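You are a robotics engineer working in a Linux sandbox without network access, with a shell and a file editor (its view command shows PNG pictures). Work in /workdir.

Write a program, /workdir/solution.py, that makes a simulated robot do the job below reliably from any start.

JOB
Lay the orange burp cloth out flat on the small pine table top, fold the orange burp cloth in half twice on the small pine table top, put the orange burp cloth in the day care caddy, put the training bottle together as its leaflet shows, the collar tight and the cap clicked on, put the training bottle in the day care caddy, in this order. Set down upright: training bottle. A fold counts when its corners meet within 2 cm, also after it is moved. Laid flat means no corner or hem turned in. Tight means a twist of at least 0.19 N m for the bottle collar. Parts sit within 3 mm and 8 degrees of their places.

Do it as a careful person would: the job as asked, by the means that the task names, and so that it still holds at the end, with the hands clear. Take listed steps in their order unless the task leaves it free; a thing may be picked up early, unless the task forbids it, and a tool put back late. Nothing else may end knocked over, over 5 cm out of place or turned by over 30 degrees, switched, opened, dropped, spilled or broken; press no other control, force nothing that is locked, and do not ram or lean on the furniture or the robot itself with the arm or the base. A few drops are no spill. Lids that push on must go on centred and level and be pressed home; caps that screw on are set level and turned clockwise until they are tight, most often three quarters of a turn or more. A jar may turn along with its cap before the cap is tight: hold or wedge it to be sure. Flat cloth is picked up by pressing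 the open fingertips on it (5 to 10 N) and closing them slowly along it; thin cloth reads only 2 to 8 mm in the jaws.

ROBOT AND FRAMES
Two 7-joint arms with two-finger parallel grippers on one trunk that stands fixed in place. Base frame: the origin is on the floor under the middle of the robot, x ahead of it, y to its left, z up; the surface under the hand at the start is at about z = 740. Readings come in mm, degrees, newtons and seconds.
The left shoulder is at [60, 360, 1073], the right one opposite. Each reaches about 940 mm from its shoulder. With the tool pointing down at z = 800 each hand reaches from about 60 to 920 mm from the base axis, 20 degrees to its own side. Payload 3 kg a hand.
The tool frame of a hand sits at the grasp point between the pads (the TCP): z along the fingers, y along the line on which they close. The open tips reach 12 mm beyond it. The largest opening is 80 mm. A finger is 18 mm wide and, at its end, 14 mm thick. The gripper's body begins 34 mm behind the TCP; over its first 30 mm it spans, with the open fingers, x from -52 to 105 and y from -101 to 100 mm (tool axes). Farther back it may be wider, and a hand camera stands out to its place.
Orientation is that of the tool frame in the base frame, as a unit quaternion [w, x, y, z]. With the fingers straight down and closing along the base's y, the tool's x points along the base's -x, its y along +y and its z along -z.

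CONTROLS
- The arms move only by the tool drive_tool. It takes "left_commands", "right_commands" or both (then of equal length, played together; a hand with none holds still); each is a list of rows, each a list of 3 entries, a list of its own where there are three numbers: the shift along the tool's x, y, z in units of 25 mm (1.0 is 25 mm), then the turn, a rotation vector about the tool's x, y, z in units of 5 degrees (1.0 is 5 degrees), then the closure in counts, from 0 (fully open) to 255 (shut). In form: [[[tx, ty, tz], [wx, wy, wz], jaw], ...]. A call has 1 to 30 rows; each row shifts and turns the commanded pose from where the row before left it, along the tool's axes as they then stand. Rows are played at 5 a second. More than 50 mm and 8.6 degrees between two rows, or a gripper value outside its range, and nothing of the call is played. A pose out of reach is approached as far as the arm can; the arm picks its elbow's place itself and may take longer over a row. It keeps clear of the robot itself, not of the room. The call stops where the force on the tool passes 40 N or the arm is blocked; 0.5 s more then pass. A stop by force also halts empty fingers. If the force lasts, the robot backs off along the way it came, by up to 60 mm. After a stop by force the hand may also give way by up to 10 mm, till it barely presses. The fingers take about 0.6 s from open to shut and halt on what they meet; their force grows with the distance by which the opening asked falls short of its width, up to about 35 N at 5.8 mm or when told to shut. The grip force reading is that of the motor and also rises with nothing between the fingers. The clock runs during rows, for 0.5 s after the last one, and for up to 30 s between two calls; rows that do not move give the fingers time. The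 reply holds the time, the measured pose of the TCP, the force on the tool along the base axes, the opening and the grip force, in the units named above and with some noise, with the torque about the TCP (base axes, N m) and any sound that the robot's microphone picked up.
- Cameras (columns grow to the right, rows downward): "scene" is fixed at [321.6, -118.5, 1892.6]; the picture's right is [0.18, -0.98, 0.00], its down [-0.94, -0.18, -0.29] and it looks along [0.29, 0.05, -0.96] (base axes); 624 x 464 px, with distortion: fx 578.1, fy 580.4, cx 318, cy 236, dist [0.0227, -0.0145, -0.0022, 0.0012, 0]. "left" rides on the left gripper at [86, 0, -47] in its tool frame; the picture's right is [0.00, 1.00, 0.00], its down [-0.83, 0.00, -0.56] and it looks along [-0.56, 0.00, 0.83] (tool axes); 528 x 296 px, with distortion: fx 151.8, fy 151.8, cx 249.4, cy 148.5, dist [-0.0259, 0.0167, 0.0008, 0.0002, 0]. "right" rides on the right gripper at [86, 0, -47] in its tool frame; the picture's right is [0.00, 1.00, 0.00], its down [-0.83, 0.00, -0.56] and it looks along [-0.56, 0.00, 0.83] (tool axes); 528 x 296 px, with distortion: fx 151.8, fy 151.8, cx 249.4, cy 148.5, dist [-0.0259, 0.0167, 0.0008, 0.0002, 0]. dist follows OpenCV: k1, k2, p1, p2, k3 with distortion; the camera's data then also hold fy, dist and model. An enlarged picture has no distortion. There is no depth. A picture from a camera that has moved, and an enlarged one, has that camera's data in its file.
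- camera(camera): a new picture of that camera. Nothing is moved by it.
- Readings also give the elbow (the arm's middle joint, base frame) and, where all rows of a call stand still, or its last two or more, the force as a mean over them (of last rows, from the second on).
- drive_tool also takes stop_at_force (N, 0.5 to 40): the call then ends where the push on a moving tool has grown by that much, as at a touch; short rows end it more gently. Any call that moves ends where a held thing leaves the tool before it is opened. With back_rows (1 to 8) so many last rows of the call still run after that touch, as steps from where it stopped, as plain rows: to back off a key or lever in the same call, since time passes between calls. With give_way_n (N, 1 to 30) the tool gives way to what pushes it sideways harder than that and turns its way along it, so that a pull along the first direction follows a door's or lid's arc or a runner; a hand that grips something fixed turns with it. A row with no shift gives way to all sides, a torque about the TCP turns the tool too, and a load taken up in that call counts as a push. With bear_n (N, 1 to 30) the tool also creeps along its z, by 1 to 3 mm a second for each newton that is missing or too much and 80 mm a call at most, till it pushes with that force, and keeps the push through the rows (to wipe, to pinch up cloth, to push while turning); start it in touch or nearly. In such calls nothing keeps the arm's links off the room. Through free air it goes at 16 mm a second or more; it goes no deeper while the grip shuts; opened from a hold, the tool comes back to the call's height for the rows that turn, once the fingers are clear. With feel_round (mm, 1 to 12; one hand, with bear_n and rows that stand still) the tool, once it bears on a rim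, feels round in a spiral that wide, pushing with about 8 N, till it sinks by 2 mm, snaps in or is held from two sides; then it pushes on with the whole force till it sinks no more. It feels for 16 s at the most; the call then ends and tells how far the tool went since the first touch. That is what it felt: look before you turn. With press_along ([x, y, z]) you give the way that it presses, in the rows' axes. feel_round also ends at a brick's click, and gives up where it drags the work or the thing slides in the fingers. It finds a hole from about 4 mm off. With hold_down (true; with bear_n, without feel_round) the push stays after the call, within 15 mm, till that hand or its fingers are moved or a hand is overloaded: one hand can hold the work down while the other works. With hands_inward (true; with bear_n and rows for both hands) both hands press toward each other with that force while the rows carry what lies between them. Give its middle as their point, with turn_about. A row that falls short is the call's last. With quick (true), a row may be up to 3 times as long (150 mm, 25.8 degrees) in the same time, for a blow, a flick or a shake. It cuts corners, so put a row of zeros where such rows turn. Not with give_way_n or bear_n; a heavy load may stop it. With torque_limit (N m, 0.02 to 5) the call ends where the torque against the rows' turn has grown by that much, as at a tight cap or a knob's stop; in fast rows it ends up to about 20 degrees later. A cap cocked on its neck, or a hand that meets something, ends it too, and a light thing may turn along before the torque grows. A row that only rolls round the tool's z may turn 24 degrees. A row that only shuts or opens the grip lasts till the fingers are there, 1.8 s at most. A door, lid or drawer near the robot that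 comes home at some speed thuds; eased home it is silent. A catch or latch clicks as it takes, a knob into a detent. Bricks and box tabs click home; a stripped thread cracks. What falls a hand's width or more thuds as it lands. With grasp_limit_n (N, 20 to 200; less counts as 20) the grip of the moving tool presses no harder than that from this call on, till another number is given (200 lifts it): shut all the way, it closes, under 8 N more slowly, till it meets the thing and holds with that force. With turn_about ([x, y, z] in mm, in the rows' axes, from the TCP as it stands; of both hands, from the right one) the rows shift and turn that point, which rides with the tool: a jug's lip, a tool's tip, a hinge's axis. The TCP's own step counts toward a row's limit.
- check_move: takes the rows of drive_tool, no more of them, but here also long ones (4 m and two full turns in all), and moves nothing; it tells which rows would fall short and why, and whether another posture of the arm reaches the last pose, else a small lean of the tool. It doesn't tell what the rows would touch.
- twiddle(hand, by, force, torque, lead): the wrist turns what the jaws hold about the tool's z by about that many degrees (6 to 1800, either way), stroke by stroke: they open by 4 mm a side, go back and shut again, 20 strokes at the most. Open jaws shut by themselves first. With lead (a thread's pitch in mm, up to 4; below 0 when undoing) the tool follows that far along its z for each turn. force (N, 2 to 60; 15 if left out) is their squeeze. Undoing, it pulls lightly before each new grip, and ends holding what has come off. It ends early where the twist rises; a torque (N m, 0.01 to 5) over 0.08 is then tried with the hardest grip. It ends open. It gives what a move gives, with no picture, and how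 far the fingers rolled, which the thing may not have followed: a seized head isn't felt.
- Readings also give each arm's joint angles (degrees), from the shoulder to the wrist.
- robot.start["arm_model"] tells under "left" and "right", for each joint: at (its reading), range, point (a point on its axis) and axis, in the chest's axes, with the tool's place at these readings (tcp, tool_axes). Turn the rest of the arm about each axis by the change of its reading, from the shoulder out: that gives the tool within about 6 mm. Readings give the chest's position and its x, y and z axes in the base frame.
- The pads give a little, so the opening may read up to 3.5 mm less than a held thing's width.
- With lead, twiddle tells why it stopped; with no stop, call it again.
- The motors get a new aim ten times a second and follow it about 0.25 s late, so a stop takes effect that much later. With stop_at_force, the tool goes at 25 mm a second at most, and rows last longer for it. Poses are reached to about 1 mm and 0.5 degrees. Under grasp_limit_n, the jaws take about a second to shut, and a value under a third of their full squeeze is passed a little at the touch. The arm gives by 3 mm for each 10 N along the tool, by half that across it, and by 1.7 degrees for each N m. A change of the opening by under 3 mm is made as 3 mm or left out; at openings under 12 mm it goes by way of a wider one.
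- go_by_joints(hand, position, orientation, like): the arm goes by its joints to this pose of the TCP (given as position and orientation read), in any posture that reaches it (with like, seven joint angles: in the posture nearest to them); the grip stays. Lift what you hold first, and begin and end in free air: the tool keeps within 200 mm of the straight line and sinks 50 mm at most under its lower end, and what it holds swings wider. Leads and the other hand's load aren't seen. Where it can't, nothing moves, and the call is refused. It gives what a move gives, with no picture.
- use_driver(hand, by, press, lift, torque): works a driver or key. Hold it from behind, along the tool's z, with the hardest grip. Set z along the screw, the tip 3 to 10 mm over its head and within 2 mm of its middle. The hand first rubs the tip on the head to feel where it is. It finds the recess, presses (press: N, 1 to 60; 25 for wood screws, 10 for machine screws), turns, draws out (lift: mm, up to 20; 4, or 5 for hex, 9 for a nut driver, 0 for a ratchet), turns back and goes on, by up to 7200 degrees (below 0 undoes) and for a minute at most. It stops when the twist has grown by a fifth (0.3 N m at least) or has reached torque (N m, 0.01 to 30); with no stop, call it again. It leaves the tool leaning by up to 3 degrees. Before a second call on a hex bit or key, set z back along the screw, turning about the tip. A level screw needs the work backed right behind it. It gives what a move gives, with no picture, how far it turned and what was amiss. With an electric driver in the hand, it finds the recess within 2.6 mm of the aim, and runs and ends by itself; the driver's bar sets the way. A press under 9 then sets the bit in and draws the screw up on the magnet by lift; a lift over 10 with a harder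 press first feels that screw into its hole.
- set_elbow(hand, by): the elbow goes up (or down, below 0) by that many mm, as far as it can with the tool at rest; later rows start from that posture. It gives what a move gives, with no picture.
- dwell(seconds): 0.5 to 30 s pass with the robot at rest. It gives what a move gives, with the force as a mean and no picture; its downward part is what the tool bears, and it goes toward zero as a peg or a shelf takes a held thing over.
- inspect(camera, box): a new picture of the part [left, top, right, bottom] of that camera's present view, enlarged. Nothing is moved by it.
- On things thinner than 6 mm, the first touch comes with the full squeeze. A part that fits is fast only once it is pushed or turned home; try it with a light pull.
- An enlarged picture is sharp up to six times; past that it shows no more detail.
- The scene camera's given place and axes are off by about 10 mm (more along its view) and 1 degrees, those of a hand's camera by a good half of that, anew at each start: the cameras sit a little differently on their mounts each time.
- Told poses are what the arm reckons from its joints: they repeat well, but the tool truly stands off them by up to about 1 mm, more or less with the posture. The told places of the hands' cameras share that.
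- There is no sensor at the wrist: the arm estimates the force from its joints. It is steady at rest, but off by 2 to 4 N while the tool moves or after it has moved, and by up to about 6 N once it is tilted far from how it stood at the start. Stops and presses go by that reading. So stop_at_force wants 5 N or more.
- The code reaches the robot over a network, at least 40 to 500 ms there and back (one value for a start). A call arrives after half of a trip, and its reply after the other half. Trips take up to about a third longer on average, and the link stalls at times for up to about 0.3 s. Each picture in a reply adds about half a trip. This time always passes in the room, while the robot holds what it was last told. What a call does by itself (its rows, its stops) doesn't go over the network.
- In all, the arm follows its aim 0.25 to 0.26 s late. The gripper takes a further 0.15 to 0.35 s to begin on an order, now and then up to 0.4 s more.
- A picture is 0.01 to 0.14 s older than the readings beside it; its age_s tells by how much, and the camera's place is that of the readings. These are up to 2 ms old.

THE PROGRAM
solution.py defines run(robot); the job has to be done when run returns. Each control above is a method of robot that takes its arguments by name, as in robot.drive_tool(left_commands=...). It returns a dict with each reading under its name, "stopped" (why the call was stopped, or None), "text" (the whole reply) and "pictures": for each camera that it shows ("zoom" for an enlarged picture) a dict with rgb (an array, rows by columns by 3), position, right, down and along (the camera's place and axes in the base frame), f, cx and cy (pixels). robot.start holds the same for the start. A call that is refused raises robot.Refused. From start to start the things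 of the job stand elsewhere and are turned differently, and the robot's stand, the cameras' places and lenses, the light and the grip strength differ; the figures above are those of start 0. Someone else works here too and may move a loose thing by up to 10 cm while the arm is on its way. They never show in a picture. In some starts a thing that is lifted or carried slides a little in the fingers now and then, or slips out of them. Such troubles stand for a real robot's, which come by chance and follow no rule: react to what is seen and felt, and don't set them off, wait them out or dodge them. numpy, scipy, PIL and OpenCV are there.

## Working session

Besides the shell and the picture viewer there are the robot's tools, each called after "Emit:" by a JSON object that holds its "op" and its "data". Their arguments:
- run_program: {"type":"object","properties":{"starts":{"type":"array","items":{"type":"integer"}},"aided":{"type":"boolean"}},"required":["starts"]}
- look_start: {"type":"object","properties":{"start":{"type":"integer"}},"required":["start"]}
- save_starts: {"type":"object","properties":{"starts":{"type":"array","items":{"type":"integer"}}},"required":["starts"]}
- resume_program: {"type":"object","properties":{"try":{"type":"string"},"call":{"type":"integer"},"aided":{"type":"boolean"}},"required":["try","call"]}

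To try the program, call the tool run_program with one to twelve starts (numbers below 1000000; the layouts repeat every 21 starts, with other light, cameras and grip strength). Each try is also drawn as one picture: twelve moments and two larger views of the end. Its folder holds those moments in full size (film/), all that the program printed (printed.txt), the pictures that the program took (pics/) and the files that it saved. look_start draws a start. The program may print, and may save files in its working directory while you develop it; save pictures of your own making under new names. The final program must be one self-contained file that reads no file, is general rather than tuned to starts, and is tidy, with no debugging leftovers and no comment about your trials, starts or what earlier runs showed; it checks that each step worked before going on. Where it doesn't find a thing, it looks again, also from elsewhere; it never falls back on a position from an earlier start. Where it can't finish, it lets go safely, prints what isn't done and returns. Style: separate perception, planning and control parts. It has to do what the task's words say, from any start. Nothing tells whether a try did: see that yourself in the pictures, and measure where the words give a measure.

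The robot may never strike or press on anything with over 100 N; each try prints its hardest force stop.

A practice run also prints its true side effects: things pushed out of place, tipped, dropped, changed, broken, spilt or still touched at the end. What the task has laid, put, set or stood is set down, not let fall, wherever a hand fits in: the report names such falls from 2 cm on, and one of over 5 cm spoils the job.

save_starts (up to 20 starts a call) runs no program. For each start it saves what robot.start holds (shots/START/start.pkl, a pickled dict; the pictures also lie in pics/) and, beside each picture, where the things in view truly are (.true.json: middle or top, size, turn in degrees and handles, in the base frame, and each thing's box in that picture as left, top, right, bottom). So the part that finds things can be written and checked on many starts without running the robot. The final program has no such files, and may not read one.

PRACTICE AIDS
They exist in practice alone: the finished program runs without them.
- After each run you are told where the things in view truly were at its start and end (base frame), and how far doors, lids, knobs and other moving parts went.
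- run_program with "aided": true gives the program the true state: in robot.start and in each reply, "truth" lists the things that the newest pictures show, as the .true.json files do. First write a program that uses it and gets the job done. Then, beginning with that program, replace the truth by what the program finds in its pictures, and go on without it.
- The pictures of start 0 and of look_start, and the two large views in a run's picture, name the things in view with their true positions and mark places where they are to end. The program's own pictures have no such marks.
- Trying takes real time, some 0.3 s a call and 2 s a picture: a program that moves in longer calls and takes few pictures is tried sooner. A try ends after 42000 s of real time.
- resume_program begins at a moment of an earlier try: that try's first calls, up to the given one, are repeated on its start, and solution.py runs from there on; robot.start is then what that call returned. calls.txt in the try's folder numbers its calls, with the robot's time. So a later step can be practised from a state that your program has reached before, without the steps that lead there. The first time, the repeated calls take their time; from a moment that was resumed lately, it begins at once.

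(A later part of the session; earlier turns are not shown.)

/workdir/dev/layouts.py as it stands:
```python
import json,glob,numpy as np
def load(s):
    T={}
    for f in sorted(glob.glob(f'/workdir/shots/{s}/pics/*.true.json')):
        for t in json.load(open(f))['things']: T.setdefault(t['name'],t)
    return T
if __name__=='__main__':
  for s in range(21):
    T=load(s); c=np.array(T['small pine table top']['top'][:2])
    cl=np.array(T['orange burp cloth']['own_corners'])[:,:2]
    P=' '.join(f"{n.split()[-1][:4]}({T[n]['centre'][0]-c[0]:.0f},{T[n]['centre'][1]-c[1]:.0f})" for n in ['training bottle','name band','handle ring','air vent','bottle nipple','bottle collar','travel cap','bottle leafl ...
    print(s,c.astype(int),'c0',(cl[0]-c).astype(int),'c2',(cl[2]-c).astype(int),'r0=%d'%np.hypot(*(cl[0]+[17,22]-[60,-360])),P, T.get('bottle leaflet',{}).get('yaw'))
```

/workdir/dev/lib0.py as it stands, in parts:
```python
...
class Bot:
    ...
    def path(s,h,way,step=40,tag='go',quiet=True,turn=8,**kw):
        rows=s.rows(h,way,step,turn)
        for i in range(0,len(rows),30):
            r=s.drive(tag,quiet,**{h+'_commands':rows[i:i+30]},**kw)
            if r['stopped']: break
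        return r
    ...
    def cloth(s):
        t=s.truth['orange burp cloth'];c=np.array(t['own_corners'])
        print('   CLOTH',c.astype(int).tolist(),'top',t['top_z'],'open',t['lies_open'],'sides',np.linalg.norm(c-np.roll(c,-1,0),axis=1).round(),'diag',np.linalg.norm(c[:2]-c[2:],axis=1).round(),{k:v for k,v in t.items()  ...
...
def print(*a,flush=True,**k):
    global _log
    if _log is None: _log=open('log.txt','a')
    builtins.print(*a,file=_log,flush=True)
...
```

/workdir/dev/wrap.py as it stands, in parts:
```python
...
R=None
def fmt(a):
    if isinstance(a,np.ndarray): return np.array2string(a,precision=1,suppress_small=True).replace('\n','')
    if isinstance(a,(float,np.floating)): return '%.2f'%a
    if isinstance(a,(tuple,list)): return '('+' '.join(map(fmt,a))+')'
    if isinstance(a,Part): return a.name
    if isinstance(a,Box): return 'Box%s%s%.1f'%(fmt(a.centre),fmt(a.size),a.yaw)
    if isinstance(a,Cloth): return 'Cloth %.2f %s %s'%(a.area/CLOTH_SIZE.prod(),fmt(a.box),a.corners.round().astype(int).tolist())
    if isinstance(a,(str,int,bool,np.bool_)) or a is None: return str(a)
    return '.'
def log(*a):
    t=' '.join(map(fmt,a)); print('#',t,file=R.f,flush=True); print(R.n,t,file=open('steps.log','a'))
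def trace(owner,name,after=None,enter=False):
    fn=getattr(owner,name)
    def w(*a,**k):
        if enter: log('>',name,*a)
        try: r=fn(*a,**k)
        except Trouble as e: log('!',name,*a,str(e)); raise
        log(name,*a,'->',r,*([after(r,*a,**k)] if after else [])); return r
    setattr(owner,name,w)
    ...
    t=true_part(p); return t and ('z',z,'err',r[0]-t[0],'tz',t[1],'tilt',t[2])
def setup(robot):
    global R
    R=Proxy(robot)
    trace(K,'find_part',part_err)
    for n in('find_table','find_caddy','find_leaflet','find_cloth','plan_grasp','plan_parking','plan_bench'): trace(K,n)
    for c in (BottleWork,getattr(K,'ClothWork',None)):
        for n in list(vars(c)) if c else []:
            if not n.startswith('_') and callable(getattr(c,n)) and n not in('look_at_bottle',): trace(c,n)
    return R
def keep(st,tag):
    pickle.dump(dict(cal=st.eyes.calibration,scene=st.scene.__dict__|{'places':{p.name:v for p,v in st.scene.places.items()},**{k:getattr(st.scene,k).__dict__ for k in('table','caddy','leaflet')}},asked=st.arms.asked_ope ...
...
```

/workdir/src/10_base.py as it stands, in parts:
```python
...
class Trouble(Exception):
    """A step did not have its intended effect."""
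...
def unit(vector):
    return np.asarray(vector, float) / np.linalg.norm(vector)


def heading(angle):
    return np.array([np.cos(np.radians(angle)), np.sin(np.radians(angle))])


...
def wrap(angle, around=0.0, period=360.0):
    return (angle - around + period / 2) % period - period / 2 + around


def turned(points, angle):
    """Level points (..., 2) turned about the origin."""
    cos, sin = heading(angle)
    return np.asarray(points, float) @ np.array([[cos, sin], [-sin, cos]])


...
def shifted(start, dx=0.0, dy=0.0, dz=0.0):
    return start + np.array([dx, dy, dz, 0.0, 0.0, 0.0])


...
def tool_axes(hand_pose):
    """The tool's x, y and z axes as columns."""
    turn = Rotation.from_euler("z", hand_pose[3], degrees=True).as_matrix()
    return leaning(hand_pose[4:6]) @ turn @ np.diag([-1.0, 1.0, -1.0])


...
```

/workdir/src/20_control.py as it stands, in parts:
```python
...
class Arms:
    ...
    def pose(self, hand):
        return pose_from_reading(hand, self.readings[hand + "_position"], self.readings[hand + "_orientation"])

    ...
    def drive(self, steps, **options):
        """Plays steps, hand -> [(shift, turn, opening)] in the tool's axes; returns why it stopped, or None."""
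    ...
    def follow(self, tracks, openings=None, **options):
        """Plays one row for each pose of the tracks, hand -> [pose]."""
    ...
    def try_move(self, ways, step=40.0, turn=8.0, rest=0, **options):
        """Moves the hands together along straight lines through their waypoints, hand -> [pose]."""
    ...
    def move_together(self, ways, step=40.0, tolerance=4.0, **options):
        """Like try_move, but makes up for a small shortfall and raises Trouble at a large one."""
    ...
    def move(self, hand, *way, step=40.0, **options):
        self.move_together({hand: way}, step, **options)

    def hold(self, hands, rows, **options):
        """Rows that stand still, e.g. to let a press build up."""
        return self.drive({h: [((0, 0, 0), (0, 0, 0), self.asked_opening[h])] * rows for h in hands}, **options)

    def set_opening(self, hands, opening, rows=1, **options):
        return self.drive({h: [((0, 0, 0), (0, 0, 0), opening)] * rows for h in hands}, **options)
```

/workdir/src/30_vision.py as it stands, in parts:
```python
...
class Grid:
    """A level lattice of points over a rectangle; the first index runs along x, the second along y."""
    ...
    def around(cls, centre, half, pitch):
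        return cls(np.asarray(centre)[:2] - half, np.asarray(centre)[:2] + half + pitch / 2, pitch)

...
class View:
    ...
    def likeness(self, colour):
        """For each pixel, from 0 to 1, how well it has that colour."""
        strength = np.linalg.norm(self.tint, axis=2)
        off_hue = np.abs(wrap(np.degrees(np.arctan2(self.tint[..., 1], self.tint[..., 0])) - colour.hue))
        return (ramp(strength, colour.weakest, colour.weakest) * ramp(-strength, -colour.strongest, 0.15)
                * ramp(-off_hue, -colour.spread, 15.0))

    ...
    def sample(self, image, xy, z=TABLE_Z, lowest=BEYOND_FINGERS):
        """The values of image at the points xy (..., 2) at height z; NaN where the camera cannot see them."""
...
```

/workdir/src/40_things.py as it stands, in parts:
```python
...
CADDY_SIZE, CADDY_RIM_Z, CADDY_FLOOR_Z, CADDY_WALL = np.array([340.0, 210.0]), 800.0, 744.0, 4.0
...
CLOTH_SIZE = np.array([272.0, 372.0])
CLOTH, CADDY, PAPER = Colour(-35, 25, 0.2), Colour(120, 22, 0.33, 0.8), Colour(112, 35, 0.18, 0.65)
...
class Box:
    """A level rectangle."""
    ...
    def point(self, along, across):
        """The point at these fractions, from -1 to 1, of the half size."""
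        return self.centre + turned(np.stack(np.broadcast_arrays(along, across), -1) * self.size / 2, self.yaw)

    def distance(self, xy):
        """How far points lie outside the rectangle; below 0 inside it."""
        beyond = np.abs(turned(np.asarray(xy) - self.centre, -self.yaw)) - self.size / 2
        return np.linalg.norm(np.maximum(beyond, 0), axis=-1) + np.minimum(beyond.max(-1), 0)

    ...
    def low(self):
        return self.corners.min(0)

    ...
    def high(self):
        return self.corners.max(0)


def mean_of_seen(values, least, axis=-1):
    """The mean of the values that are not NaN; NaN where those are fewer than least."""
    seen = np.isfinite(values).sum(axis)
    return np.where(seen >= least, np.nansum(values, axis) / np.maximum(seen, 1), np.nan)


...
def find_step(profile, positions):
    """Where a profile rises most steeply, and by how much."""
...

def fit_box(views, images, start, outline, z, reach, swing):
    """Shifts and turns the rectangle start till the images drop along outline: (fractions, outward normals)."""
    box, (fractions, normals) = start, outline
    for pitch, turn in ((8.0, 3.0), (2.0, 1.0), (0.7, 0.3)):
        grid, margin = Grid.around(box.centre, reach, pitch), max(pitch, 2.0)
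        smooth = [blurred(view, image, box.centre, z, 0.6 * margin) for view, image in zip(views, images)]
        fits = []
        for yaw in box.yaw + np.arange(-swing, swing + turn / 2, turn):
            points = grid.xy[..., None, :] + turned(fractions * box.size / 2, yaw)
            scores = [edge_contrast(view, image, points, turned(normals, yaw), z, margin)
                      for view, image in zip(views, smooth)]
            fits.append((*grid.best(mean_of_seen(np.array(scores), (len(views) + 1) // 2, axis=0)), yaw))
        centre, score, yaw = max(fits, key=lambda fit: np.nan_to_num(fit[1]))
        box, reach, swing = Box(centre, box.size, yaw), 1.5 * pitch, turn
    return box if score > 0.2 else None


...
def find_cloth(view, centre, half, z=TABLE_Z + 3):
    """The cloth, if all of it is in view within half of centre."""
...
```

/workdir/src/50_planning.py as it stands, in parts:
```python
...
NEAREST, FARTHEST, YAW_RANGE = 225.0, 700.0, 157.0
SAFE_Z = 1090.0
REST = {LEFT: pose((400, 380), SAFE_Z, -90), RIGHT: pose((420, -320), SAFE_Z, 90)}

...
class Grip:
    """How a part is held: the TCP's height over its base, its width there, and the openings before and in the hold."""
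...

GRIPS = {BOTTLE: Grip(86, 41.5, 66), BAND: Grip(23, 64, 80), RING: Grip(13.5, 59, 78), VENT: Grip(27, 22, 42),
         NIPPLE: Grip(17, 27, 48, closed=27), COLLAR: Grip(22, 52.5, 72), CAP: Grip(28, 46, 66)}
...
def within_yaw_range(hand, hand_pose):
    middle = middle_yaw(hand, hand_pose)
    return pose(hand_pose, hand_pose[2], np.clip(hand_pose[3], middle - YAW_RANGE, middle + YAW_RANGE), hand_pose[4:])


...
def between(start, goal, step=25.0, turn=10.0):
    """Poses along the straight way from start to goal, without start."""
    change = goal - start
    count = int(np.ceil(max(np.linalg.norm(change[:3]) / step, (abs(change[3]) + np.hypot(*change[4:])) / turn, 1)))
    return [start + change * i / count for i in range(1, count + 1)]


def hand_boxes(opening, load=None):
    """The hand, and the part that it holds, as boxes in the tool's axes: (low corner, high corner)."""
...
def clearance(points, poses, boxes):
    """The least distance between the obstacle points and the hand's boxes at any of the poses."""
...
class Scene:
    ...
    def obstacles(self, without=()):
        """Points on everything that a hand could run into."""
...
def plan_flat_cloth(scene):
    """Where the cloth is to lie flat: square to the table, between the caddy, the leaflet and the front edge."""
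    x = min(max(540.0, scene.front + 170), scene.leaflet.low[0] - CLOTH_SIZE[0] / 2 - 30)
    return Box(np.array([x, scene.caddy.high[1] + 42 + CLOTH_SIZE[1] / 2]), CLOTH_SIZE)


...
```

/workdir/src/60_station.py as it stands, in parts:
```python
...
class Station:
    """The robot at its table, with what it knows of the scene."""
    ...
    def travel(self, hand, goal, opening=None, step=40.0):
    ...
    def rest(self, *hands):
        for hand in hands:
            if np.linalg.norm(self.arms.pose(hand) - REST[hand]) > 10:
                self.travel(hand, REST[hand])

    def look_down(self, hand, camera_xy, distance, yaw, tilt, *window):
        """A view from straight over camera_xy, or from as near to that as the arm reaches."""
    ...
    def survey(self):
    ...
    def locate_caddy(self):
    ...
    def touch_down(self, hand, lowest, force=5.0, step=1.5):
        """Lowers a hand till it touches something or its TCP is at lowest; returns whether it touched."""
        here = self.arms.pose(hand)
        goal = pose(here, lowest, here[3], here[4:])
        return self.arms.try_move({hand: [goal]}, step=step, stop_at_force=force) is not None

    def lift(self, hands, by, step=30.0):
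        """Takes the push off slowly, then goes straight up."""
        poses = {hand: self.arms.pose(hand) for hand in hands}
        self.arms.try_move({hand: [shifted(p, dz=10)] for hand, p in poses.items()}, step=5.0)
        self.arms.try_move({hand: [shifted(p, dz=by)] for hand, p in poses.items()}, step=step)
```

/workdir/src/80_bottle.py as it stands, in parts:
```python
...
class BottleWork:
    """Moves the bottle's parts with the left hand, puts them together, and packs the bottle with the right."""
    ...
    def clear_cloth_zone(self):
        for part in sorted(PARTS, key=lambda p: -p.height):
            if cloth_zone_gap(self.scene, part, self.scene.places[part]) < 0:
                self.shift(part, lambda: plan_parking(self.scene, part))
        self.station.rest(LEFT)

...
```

```bash
cd /workdir && python - <<'EOF'
import re
def sub(f,a,b):
    s=open(f).read(); assert s.count(a)==1,(f,a,s.count(a)); open(f,'w').write(s.replace(a,b))
sub('src/50_planning.py','BOTTLE: Grip(86, 41.5, 66)','BOTTLE: Grip(92, 41.5, 66)')
sub('src/40_things.py','''def fit_box(''','''def find_front_edge(view, table, y):
    """The x of the table's front edge, from a close view of its bare stretches near y."""
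    grid = Grid((table.low[0] - 20, y - 140), (table.low[0] + 20, y + 140), 0.8)
    covered = np.nan_to_num(view.sample(view.likeness(CLOTH), grid.xy)).max(0) > 0.5
    wood = view.sample(view.wooden, grid.xy)[:, ~ndimage.binary_dilation(covered, iterations=12)]
    edge, step = find_step(mean_of_seen(wood, 20), grid.xy[:, 0, 0])
    return edge if step > 0.3 else table.low[0]


def fit_box(''')
s=open('src/40_things.py').read()
s+='''

def cloth_has_moved(view, cloth, centre):
    """Whether the cloth's outline near centre differs from what it was."""
    grid = Grid.around(centre, 90.0, 3.0)
    seen = view.sample(view.likeness(CLOTH), grid.xy, TABLE_Z + 3)
    known = np.zeros(seen.shape, np.uint8)
    cv2.fillPoly(known, [np.round((cloth.outline - grid.low) / grid.pitch).astype(np.int32)[:, ::-1]], 1)
    missing = ndimage.binary_erosion(known, iterations=3, border_value=1) & (seen < 0.2)
    extra = ~ndimage.binary_dilation(known, iterations=8) & (seen > 0.8)
    return ndimage.binary_opening(missing | extra, iterations=1).sum() * grid.pitch ** 2 > 500
'''
open('src/40_things.py','w').write(s)
s=open('src/50_planning.py').read()
s+='''

def plan_corner_pull(scene, cloth, flat, corners):
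    """For each hand, where its shut fingertips press on its corner and where they slide it; corners: hand -> index."""
    points, boxes, ways = scene.obstacles(), hand_boxes(0.0), {}
    for hand, index in corners.items():
        opposite = (index + 2) % 4
        inward, goal_inward = (unit(c[opposite] - c[index]) for c in (cloth.corners, flat.corners))
        yaw = 90.0 if hand == LEFT else -90.0
        for inset in range(28, 90, 4):
            way = [within_yaw_range(hand, pose(cloth.corners[index] + inset * inward, ON_CLOTH_Z, yaw)),
                   within_yaw_range(hand, pose(flat.corners[index] + inset * goal_inward, ON_CLOTH_Z, yaw))]
            if clearance(points, [way[0], *between(*way)], boxes) > 3:
                break
        else:
            raise Trouble("there is no room for the hand at a corner of the cloth")
        ways[hand] = way
    return ways


def plan_first_fold(box):
    """For each hand, the pinch on the cloth's middle line, then the way that lays both halves down together."""
    ways, along = {}, heading(box.yaw)
    for hand, side in ((LEFT, 1), (RIGHT, -1)):
        pinch = box.centre + turned([-4.5, side * (box.size[1] / 2 - 18)], box.yaw)
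        stations = ((0, 0), (0, 135), (-130, 135), (-130, 118), (-80, 98), (30, 30), (70, 11), (100, 19))
        way = [pose(pinch + ahead * along, ON_CLOTH_Z + up, box.yaw + 90 * side) for ahead, up in stations]
        yaw = min((within_yaw_range(hand, p)[3] for p in way), key=abs)
        ways[hand] = [pose(p, p[2], yaw) for p in way]
    return ways


def scooping(tip, roll, opening=0.0):
    """The pose, jaws along x and wrist leaning back by roll, that has the near finger's inner tip at tip."""
    result = pose(tip, tip[2], 90.0, (-roll, 0.0))
    result[:3] += tool_axes(result) @ [0.0, -opening / 2, -TIP]
    return result


def plan_scoop(front, y):
    """Places for the near fingertip: down before the table, in under the overhanging hems, up onto the top."""
    return [np.array([front + ahead, y, TABLE_Z + up])
            for ahead, up in ((-39, 80), (-39, 0), (-35, -16), (-23, -24), (-4.5, -29), (-1.5, -5), (1.5, 4), (7.5, 5))]


def plan_second_fold(held, goal):
    """The way on which the scooped hems roll over from the fingertips' place held to goal."""
    return [scooping(held + [15, 0, 31], 10), scooping(held + [60, 0, 52], -8), scooping(held + [130, 0, 52], -15),
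            scooping(goal + [-50, 0, 23], 0), scooping(goal, 0)]


def plan_laying_in(caddy, hanging):
    """The way that lays the cloth, which hangs that far from the fingertips, along the far half of the caddy."""
    first = CADDY_SIZE[0] / 2 - CADDY_WALL - 30
    last = first - hanging - 15
    stations = ((first, 254), (first, hanging + 8), (first - 25, hanging - 15), (last + 20, 46), (last, 14),
                (last - 40, 14))
    return [pose(caddy.centre + turned([along, 16.0], caddy.yaw), CADDY_FLOOR_Z + up + TIP, 90 + caddy.yaw)
            for along, up in stations]
'''
s=s.replace("SAFE_Z = 1090.0\n","SAFE_Z, HOVER_Z, ON_CLOTH_Z = 1090.0, 850.0, 753.0\n")
open('src/50_planning.py','w').write(s)
EOF
cat > src/70_cloth.py <<'EOF'


# ======================================================================================
# The job: the cloth
# ======================================================================================

STRIP_SIZE = CLOTH_SIZE * [0.5, 1.0]
FOLDED_SIZE = CLOTH_SIZE / 2
SCOOP_ROLL, OVERHANG = 25.0, 14.0


class ClothWork:
    """Spreads the cloth, folds it twice and lays it into the caddy."""

    def __init__(self, station):
        self.station, self.arms, self.eyes, self.scene = station, station.arms, station.eyes, station.scene
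        self.cloth = None

    # ---------------------------------------------------------------- looking at it and sliding it

    def look(self, expected=None, yaw=0.0, distance=340.0):
        """Measures the cloth from above: close up where it is expected, else from high over the table."""
        self.station.rest(LEFT)
        if expected is not None:
            half = (expected.high - expected.low) / 2 + 45
            view = self.station.look_down(RIGHT, expected.centre, distance, yaw, 22.0, expected.centre, half)
            self.cloth = find_cloth(view, expected.centre, half)
            if self.cloth is not None:
                return self.cloth
        x, y = max(self.scene.front + 230, 500.0), self.scene.caddy.high[1] + 230
        for lookout in ((x, y), (x - 100, y), (x + 80, y), (x, y - 150), (x, y + 150)):
            view = self.station.look_down(RIGHT, lookout, 440.0, 0.0, 20.0)
            rough = find_cloth(view, view.centre[:2], 450.0)
            if rough is not None:
                half = (rough.box.high - rough.box.low) / 2 + 25
                self.cloth = find_cloth(self.eyes.look(RIGHT, rough.box.centre, half), rough.box.centre, half) or rough
                return self.cloth
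        raise Trouble("the cloth was not found")

    def press(self, starts, opening):
        """Sets the fingertips on the cloth, unless a last look shows that it has moved; returns whether it did."""
        for hand, start in starts.items():
            self.station.travel(hand, pose(start, HOVER_Z, start[3], start[4:]), opening)
        if any(cloth_has_moved(self.eyes.look(hand), self.cloth, start[:2]) for hand, start in starts.items()):
            return False
        self.arms.move_together({hand: [shifted(start, dz=36)] for hand, start in starts.items()}, step=25.0)
        self.arms.try_move({hand: [shifted(start, dz=12)] for hand, start in starts.items()}, step=8.0)
        for hand in starts:
            self.station.touch_down(hand, ON_CLOTH_Z - 15)
        return True

    def slide(self, ways, opening, step):
        """Presses on the cloth at the first pose of each way and slides it through the others."""
        if not self.press({hand: way[0] for hand, way in ways.items()}, opening):
            return
        self.arms.hold(ways, 2, bear_n=5)
        for leg in range(1, len(next(iter(ways.values())))):
            goals = {hand: [pose(way[leg], self.arms.pose(hand)[2], way[leg][3])] for hand, way in ways.items()}
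            self.arms.try_move(goals, step=step, turn=4.0, bear_n=5)
        self.station.lift(ways, HOVER_Z - ON_CLOTH_Z)

    # ---------------------------------------------------------------- spreading it

    def lies_flat(self):
        box = self.cloth.box
        corner_gap = max(np.linalg.norm(self.cloth.outline - corner, axis=1).min() for corner in box.corners)
        return (self.cloth.area > 0.96 * CLOTH_SIZE.prod() and np.abs(box.size - CLOTH_SIZE).max() < 10
                and corner_gap < 11)

    def lay_flat(self):
        """Pulls opposite corners apart, one diagonal at a time, till the cloth lies flat where it is to be folded."""
        flat = plan_flat_cloth(self.scene)
        self.look()
        for _ in range(8):
            misses = np.linalg.norm(self.cloth.corners - flat.corners, axis=1)
            if self.lies_flat() and misses.max() < 25 and self.cloth.box.low[1] > flat.low[1] - 9:
                return
            corners = self.cloth.corners
            diagonals = [np.linalg.norm(corners[i] - corners[i + 2]) for i in (0, 1)]
            first = diagonals[0] - misses[[0, 2]].max() < diagonals[1] - misses[[1, 3]].max()
            pair = {RIGHT: 0, LEFT: 2} if first else {RIGHT: 1, LEFT: 3}
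            self.slide(plan_corner_pull(self.scene, self.cloth, flat, pair), 0.0, 6.0)
            self.look(flat, distance=380.0)
        raise Trouble("the cloth did not come to lie flat")

    # ---------------------------------------------------------------- folding it

    def pinch(self, hands, opening):
        """Closes the fingertips along the cloth that they press on; returns whether all hands hold some of it."""
        self.arms.hold(hands, 3, bear_n=11)
        for _ in range(3):
            widths = [*np.arange(opening - 8, 1, -8.0), 0.0, 0.0, 0.0]
            still = {hand: [((0, 0, 0), (0, 0, 0), width) for width in widths] for hand in hands}
            if self.arms.drive(still, bear_n=11) is None:
                break
            opening = max(self.arms.opening(hand) for hand in hands)
        return all(self.arms.opening(hand) > 0.6 for hand in hands)

    def fold_once(self):
        """Lifts the cloth by its middle line and lays the two hanging halves down on each other."""
        for _ in range(4):
            ways = plan_first_fold(self.cloth.box)
            if self.press({hand: way[0] for hand, way in ways.items()}, 48.0):
                if self.pinch(ways, 48.0):
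                    break
                self.arms.set_opening(ways, 30.0)
                self.station.lift(ways, HOVER_Z - ON_CLOTH_Z)
            self.lay_flat()
        else:
            raise Trouble("the cloth could not be pinched up")
        self.arms.try_move({hand: [shifted(way[0], dz=10)] for hand, way in ways.items()}, step=5.0)
        self.arms.try_move({hand: way[1:3] for hand, way in ways.items()}, step=16.0)
        self.arms.try_move({hand: way[3:-1] for hand, way in ways.items()}, step=12.0)
        self.arms.set_opening(ways, 14.0)
        self.arms.try_move({hand: way[-1:] for hand, way in ways.items()}, step=6.0)
        self.station.lift(ways, 130.0)
        self.check_fold(self.look(Box(self.cloth.box.centre + [10, 0], STRIP_SIZE)), STRIP_SIZE)

    @staticmethod
    def check_fold(cloth, size):
        if np.abs(np.sort(cloth.box.size) - size).max() > 20 or cloth.area < 0.85 * size.prod():
            raise Trouble("the corners of the fold do not meet")

    def turn_to_edge(self, turn):
        """Turns the cloth by about that angle so that it lies lengthways, its near hems just over the front edge."""
        length, y = self.cloth.box.size.max(), max(self.scene.caddy.high[1] + 135, -110.0)
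        pivot = np.array([self.scene.front + max(length / 2, 150.0), max(y, self.scene.caddy.high[1] + length / 2 + 30)])
        for _ in range(6):
            box = self.cloth.box
            lengthways = box.yaw + (0.0 if box.size[0] > box.size[1] else 90.0)
            turn = wrap(-lengthways, turn, 180.0)
            goal = np.array([self.scene.front - OVERHANG + box.size.max() / 2, y])
            if abs(turn) < 20:
                overhang = self.measure_overhang()
                if abs(turn) < 2.5 and abs(overhang - OVERHANG) < 3 and abs(box.centre[1] - y) < 20:
                    return overhang
                goal[0] = box.centre[0] + overhang - OVERHANG
            way = [(box.centre, 0.0)] + [(pivot, 0.1 * turn), (pivot, turn)] * int(abs(turn) >= 20) + [(goal, turn)]
            self.slide({RIGHT: [pose(xy, ON_CLOTH_Z, yaw) for xy, yaw in way]}, 78.0, 8.0 if abs(turn) >= 20 else 3.0)
            turn = turn if np.linalg.norm(self.arms.pose(RIGHT)[:2] - box.centre) < 1 else 0.0
            self.look(Box(goal, np.sort(box.size)[::-1]), 90.0, 280.0)
        raise Trouble("the cloth could not be brought to the table's edge")

    def measure_overhang(self):
        """How far the hems stand out over the front edge, seen from straight above it."""
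        box = self.cloth.box
        edge = np.array([self.scene.front, box.centre[1]])
        view = self.station.look_down(RIGHT, np.maximum(edge, [270, -999]), 230.0, 90.0, 22.0, edge, np.array([60, 135]))
        self.scene.table.centre[0] += find_front_edge(view, self.scene.table, edge[1]) - self.scene.front
        return self.scene.front - find_near_hem(view, self.scene.front, edge[1])

    def scoop(self, y):
        """Grips the overhanging hems from below and above; returns where the fingertips are, or None if it missed."""
        tips = plan_scoop(self.scene.front, y)
        way = [scooping(tip, SCOOP_ROLL, FULL_OPENING) for tip in tips]
        self.station.travel(RIGHT, way[0], FULL_OPENING)
        self.arms.move(RIGHT, way[1], step=20.0)
        self.arms.move(RIGHT, *way[2:], step=7.0)
        widths = list(np.linspace(FULL_OPENING, 0, 9)[1:])
        self.arms.follow({RIGHT: [scooping(tips[-1], SCOOP_ROLL, w) for w in [FULL_OPENING] * 2 + widths]},
                         widths + [0.0, 0.0])
        if self.arms.opening(RIGHT) > 1.0:
            return tips[-1]
        self.arms.set_opening([RIGHT], 30.0)
        self.arms.move(RIGHT, shifted(self.arms.pose(RIGHT), dx=-40, dz=15), way[0], step=10.0)
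        return None

    def scoop_at_edge(self, turn, aside):
        """Turns the hems to the edge and grips them that far left of their middle; returns the tips and overhang."""
        for _ in range(3):
            overhang = self.turn_to_edge(turn)
            held = self.scoop(self.cloth.box.point(-1, 0)[1] + aside)
            if held is not None:
                return held, overhang
            turn = 0.0
            self.look(self.cloth.box, 90.0, 280.0)
        raise Trouble("the cloth's hems could not be gripped")

    def fold_again(self):
        """Takes one end of the strip and rolls it over onto the other end."""
        held, _ = self.scoop_at_edge(90.0, -10.0)
        far_hem = self.cloth.box.point(1, 0)
        goal = np.array([far_hem[0] - 22, far_hem[1] - 7, TABLE_Z + 16])
        self.arms.try_move({RIGHT: plan_second_fold(held, goal)}, step=16.0, turn=7.0)
        self.arms.set_opening([RIGHT], 50.0, rows=2)
        self.arms.try_move({RIGHT: [shifted(self.arms.pose(RIGHT), dx=48)]}, step=7.0)
        self.station.lift([RIGHT], 100.0)
        self.check_fold(self.look(Box(far_hem - [93, 0], FOLDED_SIZE[::-1]), 90.0, 280.0), FOLDED_SIZE)

    # ---------------------------------------------------------------- packing it

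    def pack(self):
        """Takes the folded cloth by all its hems, so that they stay together, and lays it into the caddy."""
        self.station.locate_caddy()
        held, overhang = self.scoop_at_edge(180.0, 16.0)
        up = [scooping(held + [ahead, 0, rise], roll)
              for ahead, rise, roll in ((10, 50, 10), (60, 120, 0), (130, 175, 0), (150, 250, 0))]
        self.arms.move(RIGHT, *up, step=16.0)
        way = plan_laying_in(self.scene.caddy, FOLDED_SIZE[1] - overhang - 7.5)
        self.arms.move(RIGHT, way[0], step=25.0)
        self.arms.move(RIGHT, *way[1:-1], step=12.0)
        self.arms.set_opening([RIGHT], 44.0)
        self.arms.try_move({RIGHT: way[-1:]}, step=7.0)
        self.station.lift([RIGHT], 150.0)
        centre = self.scene.caddy.point(0.3, 0)
        view = self.station.look_down(RIGHT, centre, 300.0, 90.0, 22.0, centre, np.array([170, 120]))
        self.cloth = find_cloth(view, self.scene.caddy.centre, CADDY_SIZE / 2 + 10, CADDY_FLOOR_Z + 6)
        if self.cloth is None or self.scene.caddy.distance(self.cloth.outline).max() > 0:
            raise Trouble("the cloth does not lie in the caddy")
        self.check_fold(self.cloth, FOLDED_SIZE)
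EOF
python - <<'EOF'
f='/workdir/src/40_things.py'; s=open(f).read()
s=s.replace('''def cloth_has_moved(''','''def find_near_hem(view, front, y):
    """The x of the cloth's hem near the table's front edge, as a mean over the width of the folded cloth."""
    grid = Grid((front - 55, y - 50), (front + 55, y + 50), 0.5)
    covered = np.nan_to_num(view.sample(view.likeness(CLOTH), grid.xy, TABLE_Z + 2)) > 0.5
    covered = ndimage.binary_opening(covered, iterations=2)
    return np.mean(np.where(covered.any(0), grid.xy[covered.argmax(0), 0, 0], front + 55))


def cloth_has_moved(''')
open(f,'w').write(s)
f='/workdir/dev/wrap.py'; s=open(f).read()
s=s.replace('''    for n in('find_table','find_caddy','find_leaflet','find_cloth','plan_grasp','plan_parking','plan_bench'): trace(K,n)''','''    for n in('find_table','find_caddy','find_leaflet','plan_parking','plan_bench','find_near_hem','cloth_has_moved'): trace(K,n)
    trace(K,'find_cloth',cloth_truth); trace(K,'find_front_edge',lambda *a:('true',R.truth['small pine table top']['top'][0]-360.))''')
s=s.replace('''def setup(robot):''','''def cloth_truth(*a):
    t=R.truth.get('orange burp cloth')
    if not t: return ''
    C=np.array(t['own_corners']); d=lambda i,j:int(round(np.linalg.norm(C[i]-C[j])))
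    return 'TRUE %s top %d %s gaps %s'%(str(C.round().astype(int).tolist()).replace(' ',''),t['top_z'],'open' if t['lies_open'] else '-',[d(0,1),d(3,2)]+[max(d(i,j) for i in range(4) for j in range(i))])
def setup(robot):''')
s=s.replace("if not n.startswith('_') and callable(getattr(c,n)) and n not in('look_at_bottle',): trace(c,n)","if not n.startswith('_') and callable(getattr(c,n)) and n not in('look_at_bottle','look','check_fold','lies_flat'): trace(c,n)")
s=s.replace("'Cloth %.2f %s %s'%(a.area/CLOTH_SIZE.prod(),fmt(a.box),a.corners.round().astype(int).tolist())","'%.3f %s %s'%(a.area/CLOTH_SIZE.prod(),fmt(a.box),str(a.corners.round().astype(int).tolist()).replace(' ',''))")
s=s.replace("t=' '.join(map(fmt,a)); print","t=' '.join(x for x in map(fmt,a) if x not in('.','(.)','(. .)')); print")
open(f,'w').write(s)
EOF
python - <<'EOF'
import sys; sys.path.insert(0,'/workdir/dev')
from wrap import *
p=scooping(np.array([0,0,0.]),25,80); t=np.radians(25); print(p, -12*np.array([np.sin(t),0,-np.cos(t)])+40*np.array([np.cos(t),0,np.sin(t)]))
EOF
cat > solution.py <<'EOF'
import sys; sys.path.insert(0,'/workdir/dev')
from wrap import *
def run(robot):
    st=Station(setup(robot)); st.survey(); b=BottleWork(st); b.clear_cloth_zone(); keep(st,'cleared')
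    c=ClothWork(st); c.lay_flat(); keep(st,'flat'); c.fold_once(); keep(st,'fold1'); c.fold_again(); keep(st,'fold2'); c.pack(); keep(st,'packed')
EOF
python dev/layouts.py 2>/dev/null | head -30
```

```text
[ 31.2  -0.   27.8  90.  -25.    0. ] [31.2  0.  27.8]
0 [710 -82] c0 [-269  -92] c2 [-90 121] r0=449 bott(-122,200) band(30,204) ring(-252,254) vent(-292,421) nipp(-143,378) coll(-51,315) cap(119,361) None
1 [760 -82] c0 [-201  -93] c2 [12 85] r0=555 bott(-116,205) band(61,293) ring(-320,378) vent(-204,269) nipp(-296,258) coll(-199,381) cap(-48,379) leaf(193,6) -96.0
2 [810 -32] c0 [-198  -82] c2 [-42 149] r0=628 bott(-79,316) band(-31,206) ring(-312,304) vent(-124,419) nipp(12,324) coll(-175,208) cap(-265,442) None
3 [ 710 -133] c0 [-182 -126] c2 [-24 102] r0=500 bott(46,453) band(-17,195) ring(-288,238) vent(-169,392) nipp(-131,186) coll(-102,296) cap(-9,350) None
4 [760 -32] c0 [-205 -128] c2 [-67 114] r0=558 bott(82,336) band(3,198) ring(-118,360) vent(-278,339) nipp(-320,197) coll(-102,202) cap(-14,364) None
5 [610 -82] c0 [-221 -112] c2 [-27  86] r0=393 bott(-121,375) band(7,151) ring(-264,280) vent(-262,403) nipp(-134,256) coll(88,372) cap(85,287) leaf(239,99) -88.0
6 [710 -83] c0 [-257 -127] c2 [-65  74] r0=444 bott(-72,381) band(49,293) ring(-255,255) vent(-233,400) nipp(-73,260) coll(32,460) cap(31,166) None
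7 [710 -82] c0 [-248 -125] c2 [-84  99] r0=454 bott(-91,315) band(61,121) ring(-246,362) vent(-123,394) nipp(-268,238) coll(70,370) cap(-28,398) leaf(231,-31) -92.0
8 [ 810 -132] c0 [-172 -135] c2 [-5 86] r0=606 bott(-18,384) band(-94,241) ring(-302,291) vent(-257,413) nipp(-197,260) coll(-164,343) cap(5,264) None
9 [760 -33] c0 [-186 -132] c2 [-11  84] r0=573 bott(-109,252) band(20,266) ring(-276,330) vent(-217,216) nipp(-191,375) coll(-93,376) cap(102,401) leaf(193,-55) -101.0
10 [610 -83] c0 [-283  -78] c2 [-98 129] r0=359 bott(-180,229) band(-47,306) ring(-279,300) vent(-56,396) nipp(45,156) coll(-182,347) cap(190,273) None
11 [610 -82] c0 [-232 -129] c2 [-62  91] r0=376 bott(-286,457) band(5,166) ring(-290,307) vent(-196,349) nipp(-124,251) coll(-120,353) cap(20,337) leaf(203,-46) -88.0
12 [ 710 -133] c0 [-217  -90] c2 [-31 117] r0=477 bott(-151,258) band(76,197) ring(-274,268) vent(-79,415) nipp(-206,370) coll(159,345) cap(-31,218) None
13 [710 -33] c0 [-258 -101] c2 [-49  84] r0=478 bott(-141,297) band(-58,188) ring(-252,338) vent(56,300) nipp(-217,208) coll(-110,401) cap(53,377) None
14 [710 -83] c0 [-174  -75] c2 [ 14 130] r0=541 bott(136,358) band(-146,225) ring(-253,343) vent(-167,302) nipp(-299,215) coll(18,201) cap(25,368) None
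15 [760 -82] c0 [-255 -114] c2 [-51  76] r0=498 bott(-139,313) band(14,193) ring(-273,367) vent(-287,228) nipp(-152,230) coll(-124,405) cap(47,313) None
16 [710 -82] c0 [-242 -130] c2 [-50  72] r0=457 bott(-68,224) band(68,183) ring(-235,322) vent(-246,428) nipp(-234,227) coll(-120,351) cap(43,392) leaf(237,-36) -87.0
17 [710 -33] c0 [-193 -136] c2 [-27  88] r0=519 bott(-88,247) band(32,266) ring(-319,410) vent(-299,285) nipp(166,282) coll(-199,234) cap(-139,408) leaf(189,-38) -85.0
18 [610 -82] c0 [-292  -89] c2 [-101  113] r0=346 bott(-69,293) band(155,346) ring(-302,371) vent(-195,229) nipp(32,245) coll(-295,240) cap(183,248) leaf(184,-75) -96.0
19 [710 -82] c0 [-215  -65] c2 [-27 140] r0=509 bott(-182,272) band(-56,177) ring(-312,281) vent(-217,424) nipp(-87,291) coll(-102,380) cap(55,441) None
20 [ 660 -132] c0 [-266 -110] c2 [-63  80] r0=377 bott(-130,246) band(-24,434) ring(-249,305) vent(-196,460) nipp(-125,355) coll(-20,325) cap(136,384) leaf(188,-54) -99.0
```

```bash
cd /workdir && wc -l src/*.py && cat solution.py && ls runs | tail -3 && python -c "
import sys; sys.path.insert(0,'/workdir/dev')
from wrap import *; print(ClothWork)"
```

```text
   93 src/10_base.py
   83 src/20_control.py
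  214 src/30_vision.py
  250 src/40_things.py
  256 src/50_planning.py
  112 src/60_station.py
  210 src/70_cloth.py
  251 src/80_bottle.py
    5 src/90_run.py
 1474 total
import sys; sys.path.insert(0,'/workdir/dev')
from wrap import *
def run(robot):
    st=Station(setup(robot)); st.survey(); b=BottleWork(st); b.clear_cloth_zone(); keep(st,'cleared')
    c=ClothWork(st); c.lay_flat(); keep(st,'flat'); c.fold_once(); keep(st,'fold1'); c.fold_again(); keep(st,'fold2'); c.pack(); keep(st,'packed')
083_start11
083_start17
083_start8
<class 'core.ClothWork'>
```

Emit:
{"op": "run_program", "data": {"starts": [0,2,18,8], "aided": true}}

```text
start 0: the program ran to its end; ended at 387 s after 199 calls; force stops 0; side effects: none; picture: runs/084_start0/film.png
truly, at the start (base frame, mm): orange burp cloth middle [529.0, -68.0, 751.0], its own corners [[441.0, -174.0, 741.0], [679.0, -225.0, 745.0], [620.0, 39.0, 741.0], [379.0, 89.0, 742.0]], 60% lying open; small pine table top top [710.0, -82.0, 740.0], turned 90.0 degrees; day caddy top [570.0, -395.0, 744.0], turned -90.0 degrees; training bottle middle [588.0, 118.0, 789.0], turned 34.0 degrees; name band middle [740.0, 122.0, 749.0], turned 53.0 degrees; handle ring middle [458.0, 172.0, 757.0], turned 69.0 degrees; air vent middle [418.0, 339.0, 751.0], turned -42.0 degrees; bottle nipple middle [567.0, 296.0, 758.0], turned 58.0 degrees; bottle collar middle [659.0, 233.0, 752.0], turned 110.0 degrees; travel cap middle [829.0, 279.0, 761.0], turned -152.0 degrees; day care caddy middle [570.0, -395.0, 770.0], turned -90.0 degrees; lemon bar middle [500.0, 483.0, 754.0], turned -89.0 degrees; chocolate chip blondie middle [610.0, 483.0, 754.0], turned -93.0 degrees; small baking sheet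 middle [555.0, 520.0, 746.0], turned -90.0 degrees
truly, at the end (base frame, mm): orange burp cloth middle [580.0, -392.0, 748.0], its own corners [[485.0, -324.0, 745.0], [487.0, -324.0, 745.0], [483.0, -361.0, 751.0], [489.0, -335.0, 748.0]], 26% lying open; small pine table top top [710.0, -82.0, 740.0], turned 90.0 degrees; day caddy top [570.0, -395.0, 744.0], turned -90.0 degrees; training bottle middle [716.0, 339.0, 789.0], turned 37.0 degrees; name band middle [740.0, 122.0, 749.0], turned 53.0 degrees; handle ring middle [456.0, 208.0, 757.0], turned 74.0 degrees; air vent middle [418.0, 339.0, 751.0], turned -42.0 degrees; bottle nipple middle [567.0, 296.0, 758.0], turned 58.0 degrees; bottle collar middle [659.0, 233.0, 752.0], turned 110.0 degrees; travel cap middle [829.0, 279.0, 761.0], turned -152.0 degrees; day care caddy middle [570.0, -395.0, 770.0], turned -90.0 degrees; lemon bar middle [500.0, 483.0, 754.0], turned -89.0 degrees; fudge brownie middle [500.0, 558.0, 754.0], turned -87.0 degrees; small baking sheet middle [555.0, 520.0, 746.0], turned -90.0 degrees; chocolate chip blondie middle [610.0, 483.0, 754.0], turned -93.0 degrees; raspberry bar middle [610.0, 558.0, 754.0], turned -91.0 degrees

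start 2: the program crashed; ended at 100 s after 68 calls; force stops 0; side effects: none; picture: runs/084_start2/film.png
truly, at the start (base frame, mm): orange burp cloth middle [690.0, 0.0, 751.0], its own corners [[612.0, -114.0, 741.0], [858.0, -138.0, 746.0], [768.0, 117.0, 741.0], [522.0, 138.0, 742.0]], 60% lying open; small pine table top top [810.0, -32.0, 740.0], turned 90.0 degrees; day caddy top [670.0, -345.0, 744.0], turned -90.0 degrees; training bottle middle [731.0, 284.0, 789.0], turned -76.0 degrees; name band middle [779.0, 174.0, 749.0], turned -108.0 degrees; handle ring middle [498.0, 272.0, 757.0], turned -50.0 degrees; air vent middle [686.0, 387.0, 751.0], turned -135.0 degrees; bottle nipple middle [822.0, 292.0, 758.0], turned -51.0 degrees; bottle collar middle [635.0, 176.0, 752.0], turned 114.0 degrees; travel cap middle [545.0, 410.0, 761.0], turned -78.0 degrees; day care caddy middle [670.0, -345.0, 770.0], turned -90.0 degrees; brown pizza box left front ear middle [542.0, 801.0, 741.0], turned to -0.0 degrees (shut 90.0, open 0.0); fudge brownie middle [600.0, 608.0, 754.0], turned -87.0 degrees; lemon bar middle [600.0, 533.0, 754.0], turned -89.0 degrees; brown pizza box left side middle [541.0, 924.0, 741.0], turned to 0.0 degrees (shut 90.0, open 0.0); brown pizza box inner wall middle [660.0, 741.0, 741.0], turned to -0.0 degrees (shut 90.0, open 0.0)
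truly, at the end (base frame, mm): orange burp cloth middle [690.0, 0.0, 751.0], its own corners [[612.0, -114.0, 741.0], [858.0, -138.0, 746.0], [768.0, 117.0, 741.0], [522.0, 138.0, 742.0]], 60% lying open; small pine table top top [810.0, -32.0, 740.0], turned 90.0 degrees; day caddy top [670.0, -345.0, 744.0], turned -90.0 degrees; training bottle middle [731.0, 284.0, 789.0], turned -76.0 degrees; name band middle [813.0, 393.0, 749.0], turned -171.0 degrees; handle ring middle [498.0, 272.0, 757.0], turned -50.0 degrees; air vent middle [686.0, 387.0, 751.0], turned -135.0 degrees; bottle nipple middle [822.0, 292.0, 758.0], turned -51.0 degrees; bottle collar middle [614.0, 231.0, 752.0], turned -110.0 degrees; travel cap middle [545.0, 410.0, 761.0], turned -78.0 degrees; lemon bar middle [600.0, 533.0, 754.0], turned -89.0 degrees
truly, parts that move: brown pizza box left front ear turns from 90 (shut) to 0 (open) degrees: -0 at the start, -0 to -0 on the way, -0 at the end; brown pizza box left side turns from 90 (shut) to 0 (open) degrees: 0 at the start, 0 to 0 on the way, 0 at the end; brown pizza box inner wall turns from 90 (shut) to 0 (open) degrees: -0 at the start, -0 to -0 on the way, -0 at the end
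Traceback (most recent call last):
  File "solution.py", line 5, in run
    c=ClothWork(st); c.lay_flat(); keep(st,'flat'); c.fold_once(); keep(st,'fold1'); c.fold_again(); keep(st,'fold2'); c.pack(); keep(st,'packed')
                     ~~~~~~~~~~^^
  File "/workdir/dev/wrap.py", line 22, in w
    try: r=fn(*a,**k)
           ~~^^^^^^^^
  File "core.py", line 1081, in lay_flat
    self.look()
    ~~~~~~~~~^^
  File "core.py", line 1046, in look
    raise Trouble("the cloth was not found")
core.Trouble: the cloth was not found

start 18: the program crashed; ended at 425 s after 236 calls; force stops 1, the hardest at 50 N; side effects: burp cloth is still touched; picture: runs/084_start18/film.png
truly, at the start (base frame, mm): orange burp cloth middle [413.0, -72.0, 751.0], its own corners [[318.0, -171.0, 741.0], [557.0, -235.0, 745.0], [509.0, 31.0, 741.0], [269.0, 91.0, 742.0]], 60% lying open; small pine table top top [610.0, -82.0, 740.0], turned 90.0 degrees; day caddy top [470.0, -395.0, 744.0], turned -90.0 degrees; training bottle middle [541.0, 211.0, 789.0], turned -7.0 degrees; name band middle [765.0, 264.0, 749.0], turned -86.0 degrees; handle ring middle [308.0, 289.0, 757.0], turned 73.0 degrees; air vent middle [415.0, 147.0, 751.0], turned 150.0 degrees; bottle nipple middle [642.0, 163.0, 758.0], turned -101.0 degrees; bottle collar middle [315.0, 158.0, 752.0], turned -32.0 degrees; travel cap middle [793.0, 166.0, 761.0], turned 102.0 degrees; bottle leaflet middle [794.0, -157.0, 873.0], turned -96.0 degrees; day care caddy middle [470.0, -395.0, 770.0], turned -90.0 degrees; chocolate chip blondie middle [510.0, 483.0, 754.0], turned -93.0 degrees
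truly, at the end (base frame, mm): orange burp cloth middle [337.0, -111.0, 744.0], its own corners [[258.0, -38.0, 741.0], [271.0, -39.0, 741.0], [239.0, -71.0, 759.0], [247.0, -39.0, 740.0]], 26% lying open; small pine table top top [610.0, -82.0, 740.0], turned 90.0 degrees; training bottle middle [537.0, 240.0, 789.0], turned -4.0 degrees; name band middle [765.0, 264.0, 749.0], turned -86.0 degrees; handle ring middle [308.0, 289.0, 757.0], turned 73.0 degrees; air vent middle [415.0, 170.0, 751.0], turned 153.0 degrees; bottle nipple middle [642.0, 163.0, 758.0], turned -101.0 degrees; bottle collar middle [436.0, 319.0, 752.0], turned 60.0 degrees; travel cap middle [793.0, 166.0, 761.0], turned 102.0 degrees; lemon bar middle [400.0, 483.0, 754.0], turned -89.0 degrees; day care caddy middle [470.0, -395.0, 770.0], turned -90.0 degrees; chocolate chip blondie middle [510.0, 483.0, 754.0], turned -93.0 degrees; small baking sheet middle [455.0, 520.0, 746.0], turned -90.0 degrees; fudge brownie middle [400.0, 558.0, 754.0], turned -87.0 degrees; raspberry bar middle [510.0, 558.0, 754.0], turned -91.0 degrees
Traceback (most recent call last):
  File "solution.py", line 5, in run
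    c=ClothWork(st); c.lay_flat(); keep(st,'flat'); c.fold_once(); keep(st,'fold1'); c.fold_again(); keep(st,'fold2'); c.pack(); keep(st,'packed')
                                                                                                                       ~~~~~~^^
  File "/workdir/dev/wrap.py", line 22, in w
    try: r=fn(*a,**k)
           ~~^^^^^^^^
  File "core.py", line 1203, in pack
    held, overhang = self.scoop_at_edge(180.0, 16.0)
                     ~~~~~~~~~~~~~~~~~~^^^^^^^^^^^^^
  File "/workdir/dev/wrap.py", line 22, in w
    try: r=fn(*a,**k)
           ~~^^^^^^^^
  File "core.py", line 1180, in scoop_at_edge
    held = self.scoop(self.cloth.box.point(-1, 0)[1] + aside)
  File "/workdir/dev/wrap.py", line 22, in w
    try: r=fn(*a,**k)
           ~~^^^^^^^^
  File "core.py", line 1166, in scoop
    self.arms.move(RIGHT, *way[2:], step=7.0)
    ~~~~~~~~~~~~~~^^^^^^^^^^^^^^^^^^^^^^^^^^^
  File "core.py", line 169, in move
    self.move_together({hand: way}, step, **options)
    ~~~~~~~~~~~~~~~~~~^^^^^^^^^^^^^^^^^^^^^^^^^^^^^^
  File "core.py", line 166, in move_together
    raise Trouble(f"a hand did not get where it was sent ({stopped or 'out of reach'})")
core.Trouble: a hand did not get where it was sent (out of reach)

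start 8: the program crashed; ended at 79 s after 55 calls; force stops 0; side effects: none; picture: runs/084_start8/film.png
truly, at the start (base frame, mm): orange burp cloth middle [720.0, -158.0, 751.0], its own corners [[638.0, -267.0, 741.0], [879.0, -307.0, 746.0], [805.0, -46.0, 741.0], [561.0, -9.0, 742.0]], 60% lying open; small pine table top top [810.0, -132.0, 740.0], turned 90.0 degrees; day caddy top [670.0, -445.0, 744.0], turned -90.0 degrees; training bottle middle [792.0, 252.0, 789.0], turned -177.0 degrees; name band middle [716.0, 109.0, 749.0], turned 138.0 degrees; handle ring middle [508.0, 159.0, 757.0], turned -93.0 degrees; air vent middle [553.0, 281.0, 751.0], turned 30.0 degrees; bottle nipple middle [613.0, 128.0, 758.0], turned 6.0 degrees; bottle collar middle [646.0, 211.0, 752.0], turned -45.0 degrees; travel cap middle [815.0, 132.0, 761.0], turned 134.0 degrees; lemon bar middle [600.0, 433.0, 754.0], turned -89.0 degrees; chocolate chip blondie middle [710.0, 433.0, 754.0], turned -93.0 degrees; small baking sheet middle [655.0, 470.0, 746.0], turned -90.0 degrees; fudge brownie middle [600.0, 508.0, 754.0], turned -87.0 degrees; day care caddy middle [670.0, -445.0, 770.0], turned -90.0 degrees; raspberry bar middle [710.0, 508.0, 754.0], turned -91.0 degrees
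truly, at the end (base frame, mm): orange burp cloth middle [720.0, -158.0, 751.0], its own corners [[638.0, -267.0, 741.0], [879.0, -307.0, 746.0], [805.0, -46.0, 741.0], [561.0, -9.0, 742.0]], 60% lying open; small pine table top top [810.0, -132.0, 740.0], turned 90.0 degrees; day caddy top [670.0, -445.0, 744.0], turned -90.0 degrees; training bottle middle [792.0, 252.0, 789.0], turned -177.0 degrees; name band middle [713.0, 133.0, 749.0], turned 120.0 degrees; handle ring middle [508.0, 159.0, 757.0], turned -93.0 degrees; air vent middle [553.0, 281.0, 751.0], turned 30.0 degrees; bottle nipple middle [613.0, 128.0, 758.0], turned 6.0 degrees; bottle collar middle [646.0, 211.0, 752.0], turned -45.0 degrees; travel cap middle [815.0, 132.0, 761.0], turned 134.0 degrees; lemon bar middle [600.0, 433.0, 754.0], turned -89.0 degrees; fudge brownie middle [600.0, 508.0, 754.0], turned -87.0 degrees; small baking sheet middle [655.0, 470.0, 746.0], turned -90.0 degrees
Traceback (most recent call last):
  File "solution.py", line 5, in run
    c=ClothWork(st); c.lay_flat(); keep(st,'flat'); c.fold_once(); keep(st,'fold1'); c.fold_again(); keep(st,'fold2'); c.pack(); keep(st,'packed')
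                     ~~~~~~~~~~^^
  File "/workdir/dev/wrap.py", line 22, in w
    try: r=fn(*a,**k)
           ~~^^^^^^^^
  File "core.py", line 1081, in lay_flat
    self.look()
    ~~~~~~~~~^^
  File "core.py", line 1046, in look
    raise Trouble("the cloth was not found")
core.Trouble: the cloth was not found
```

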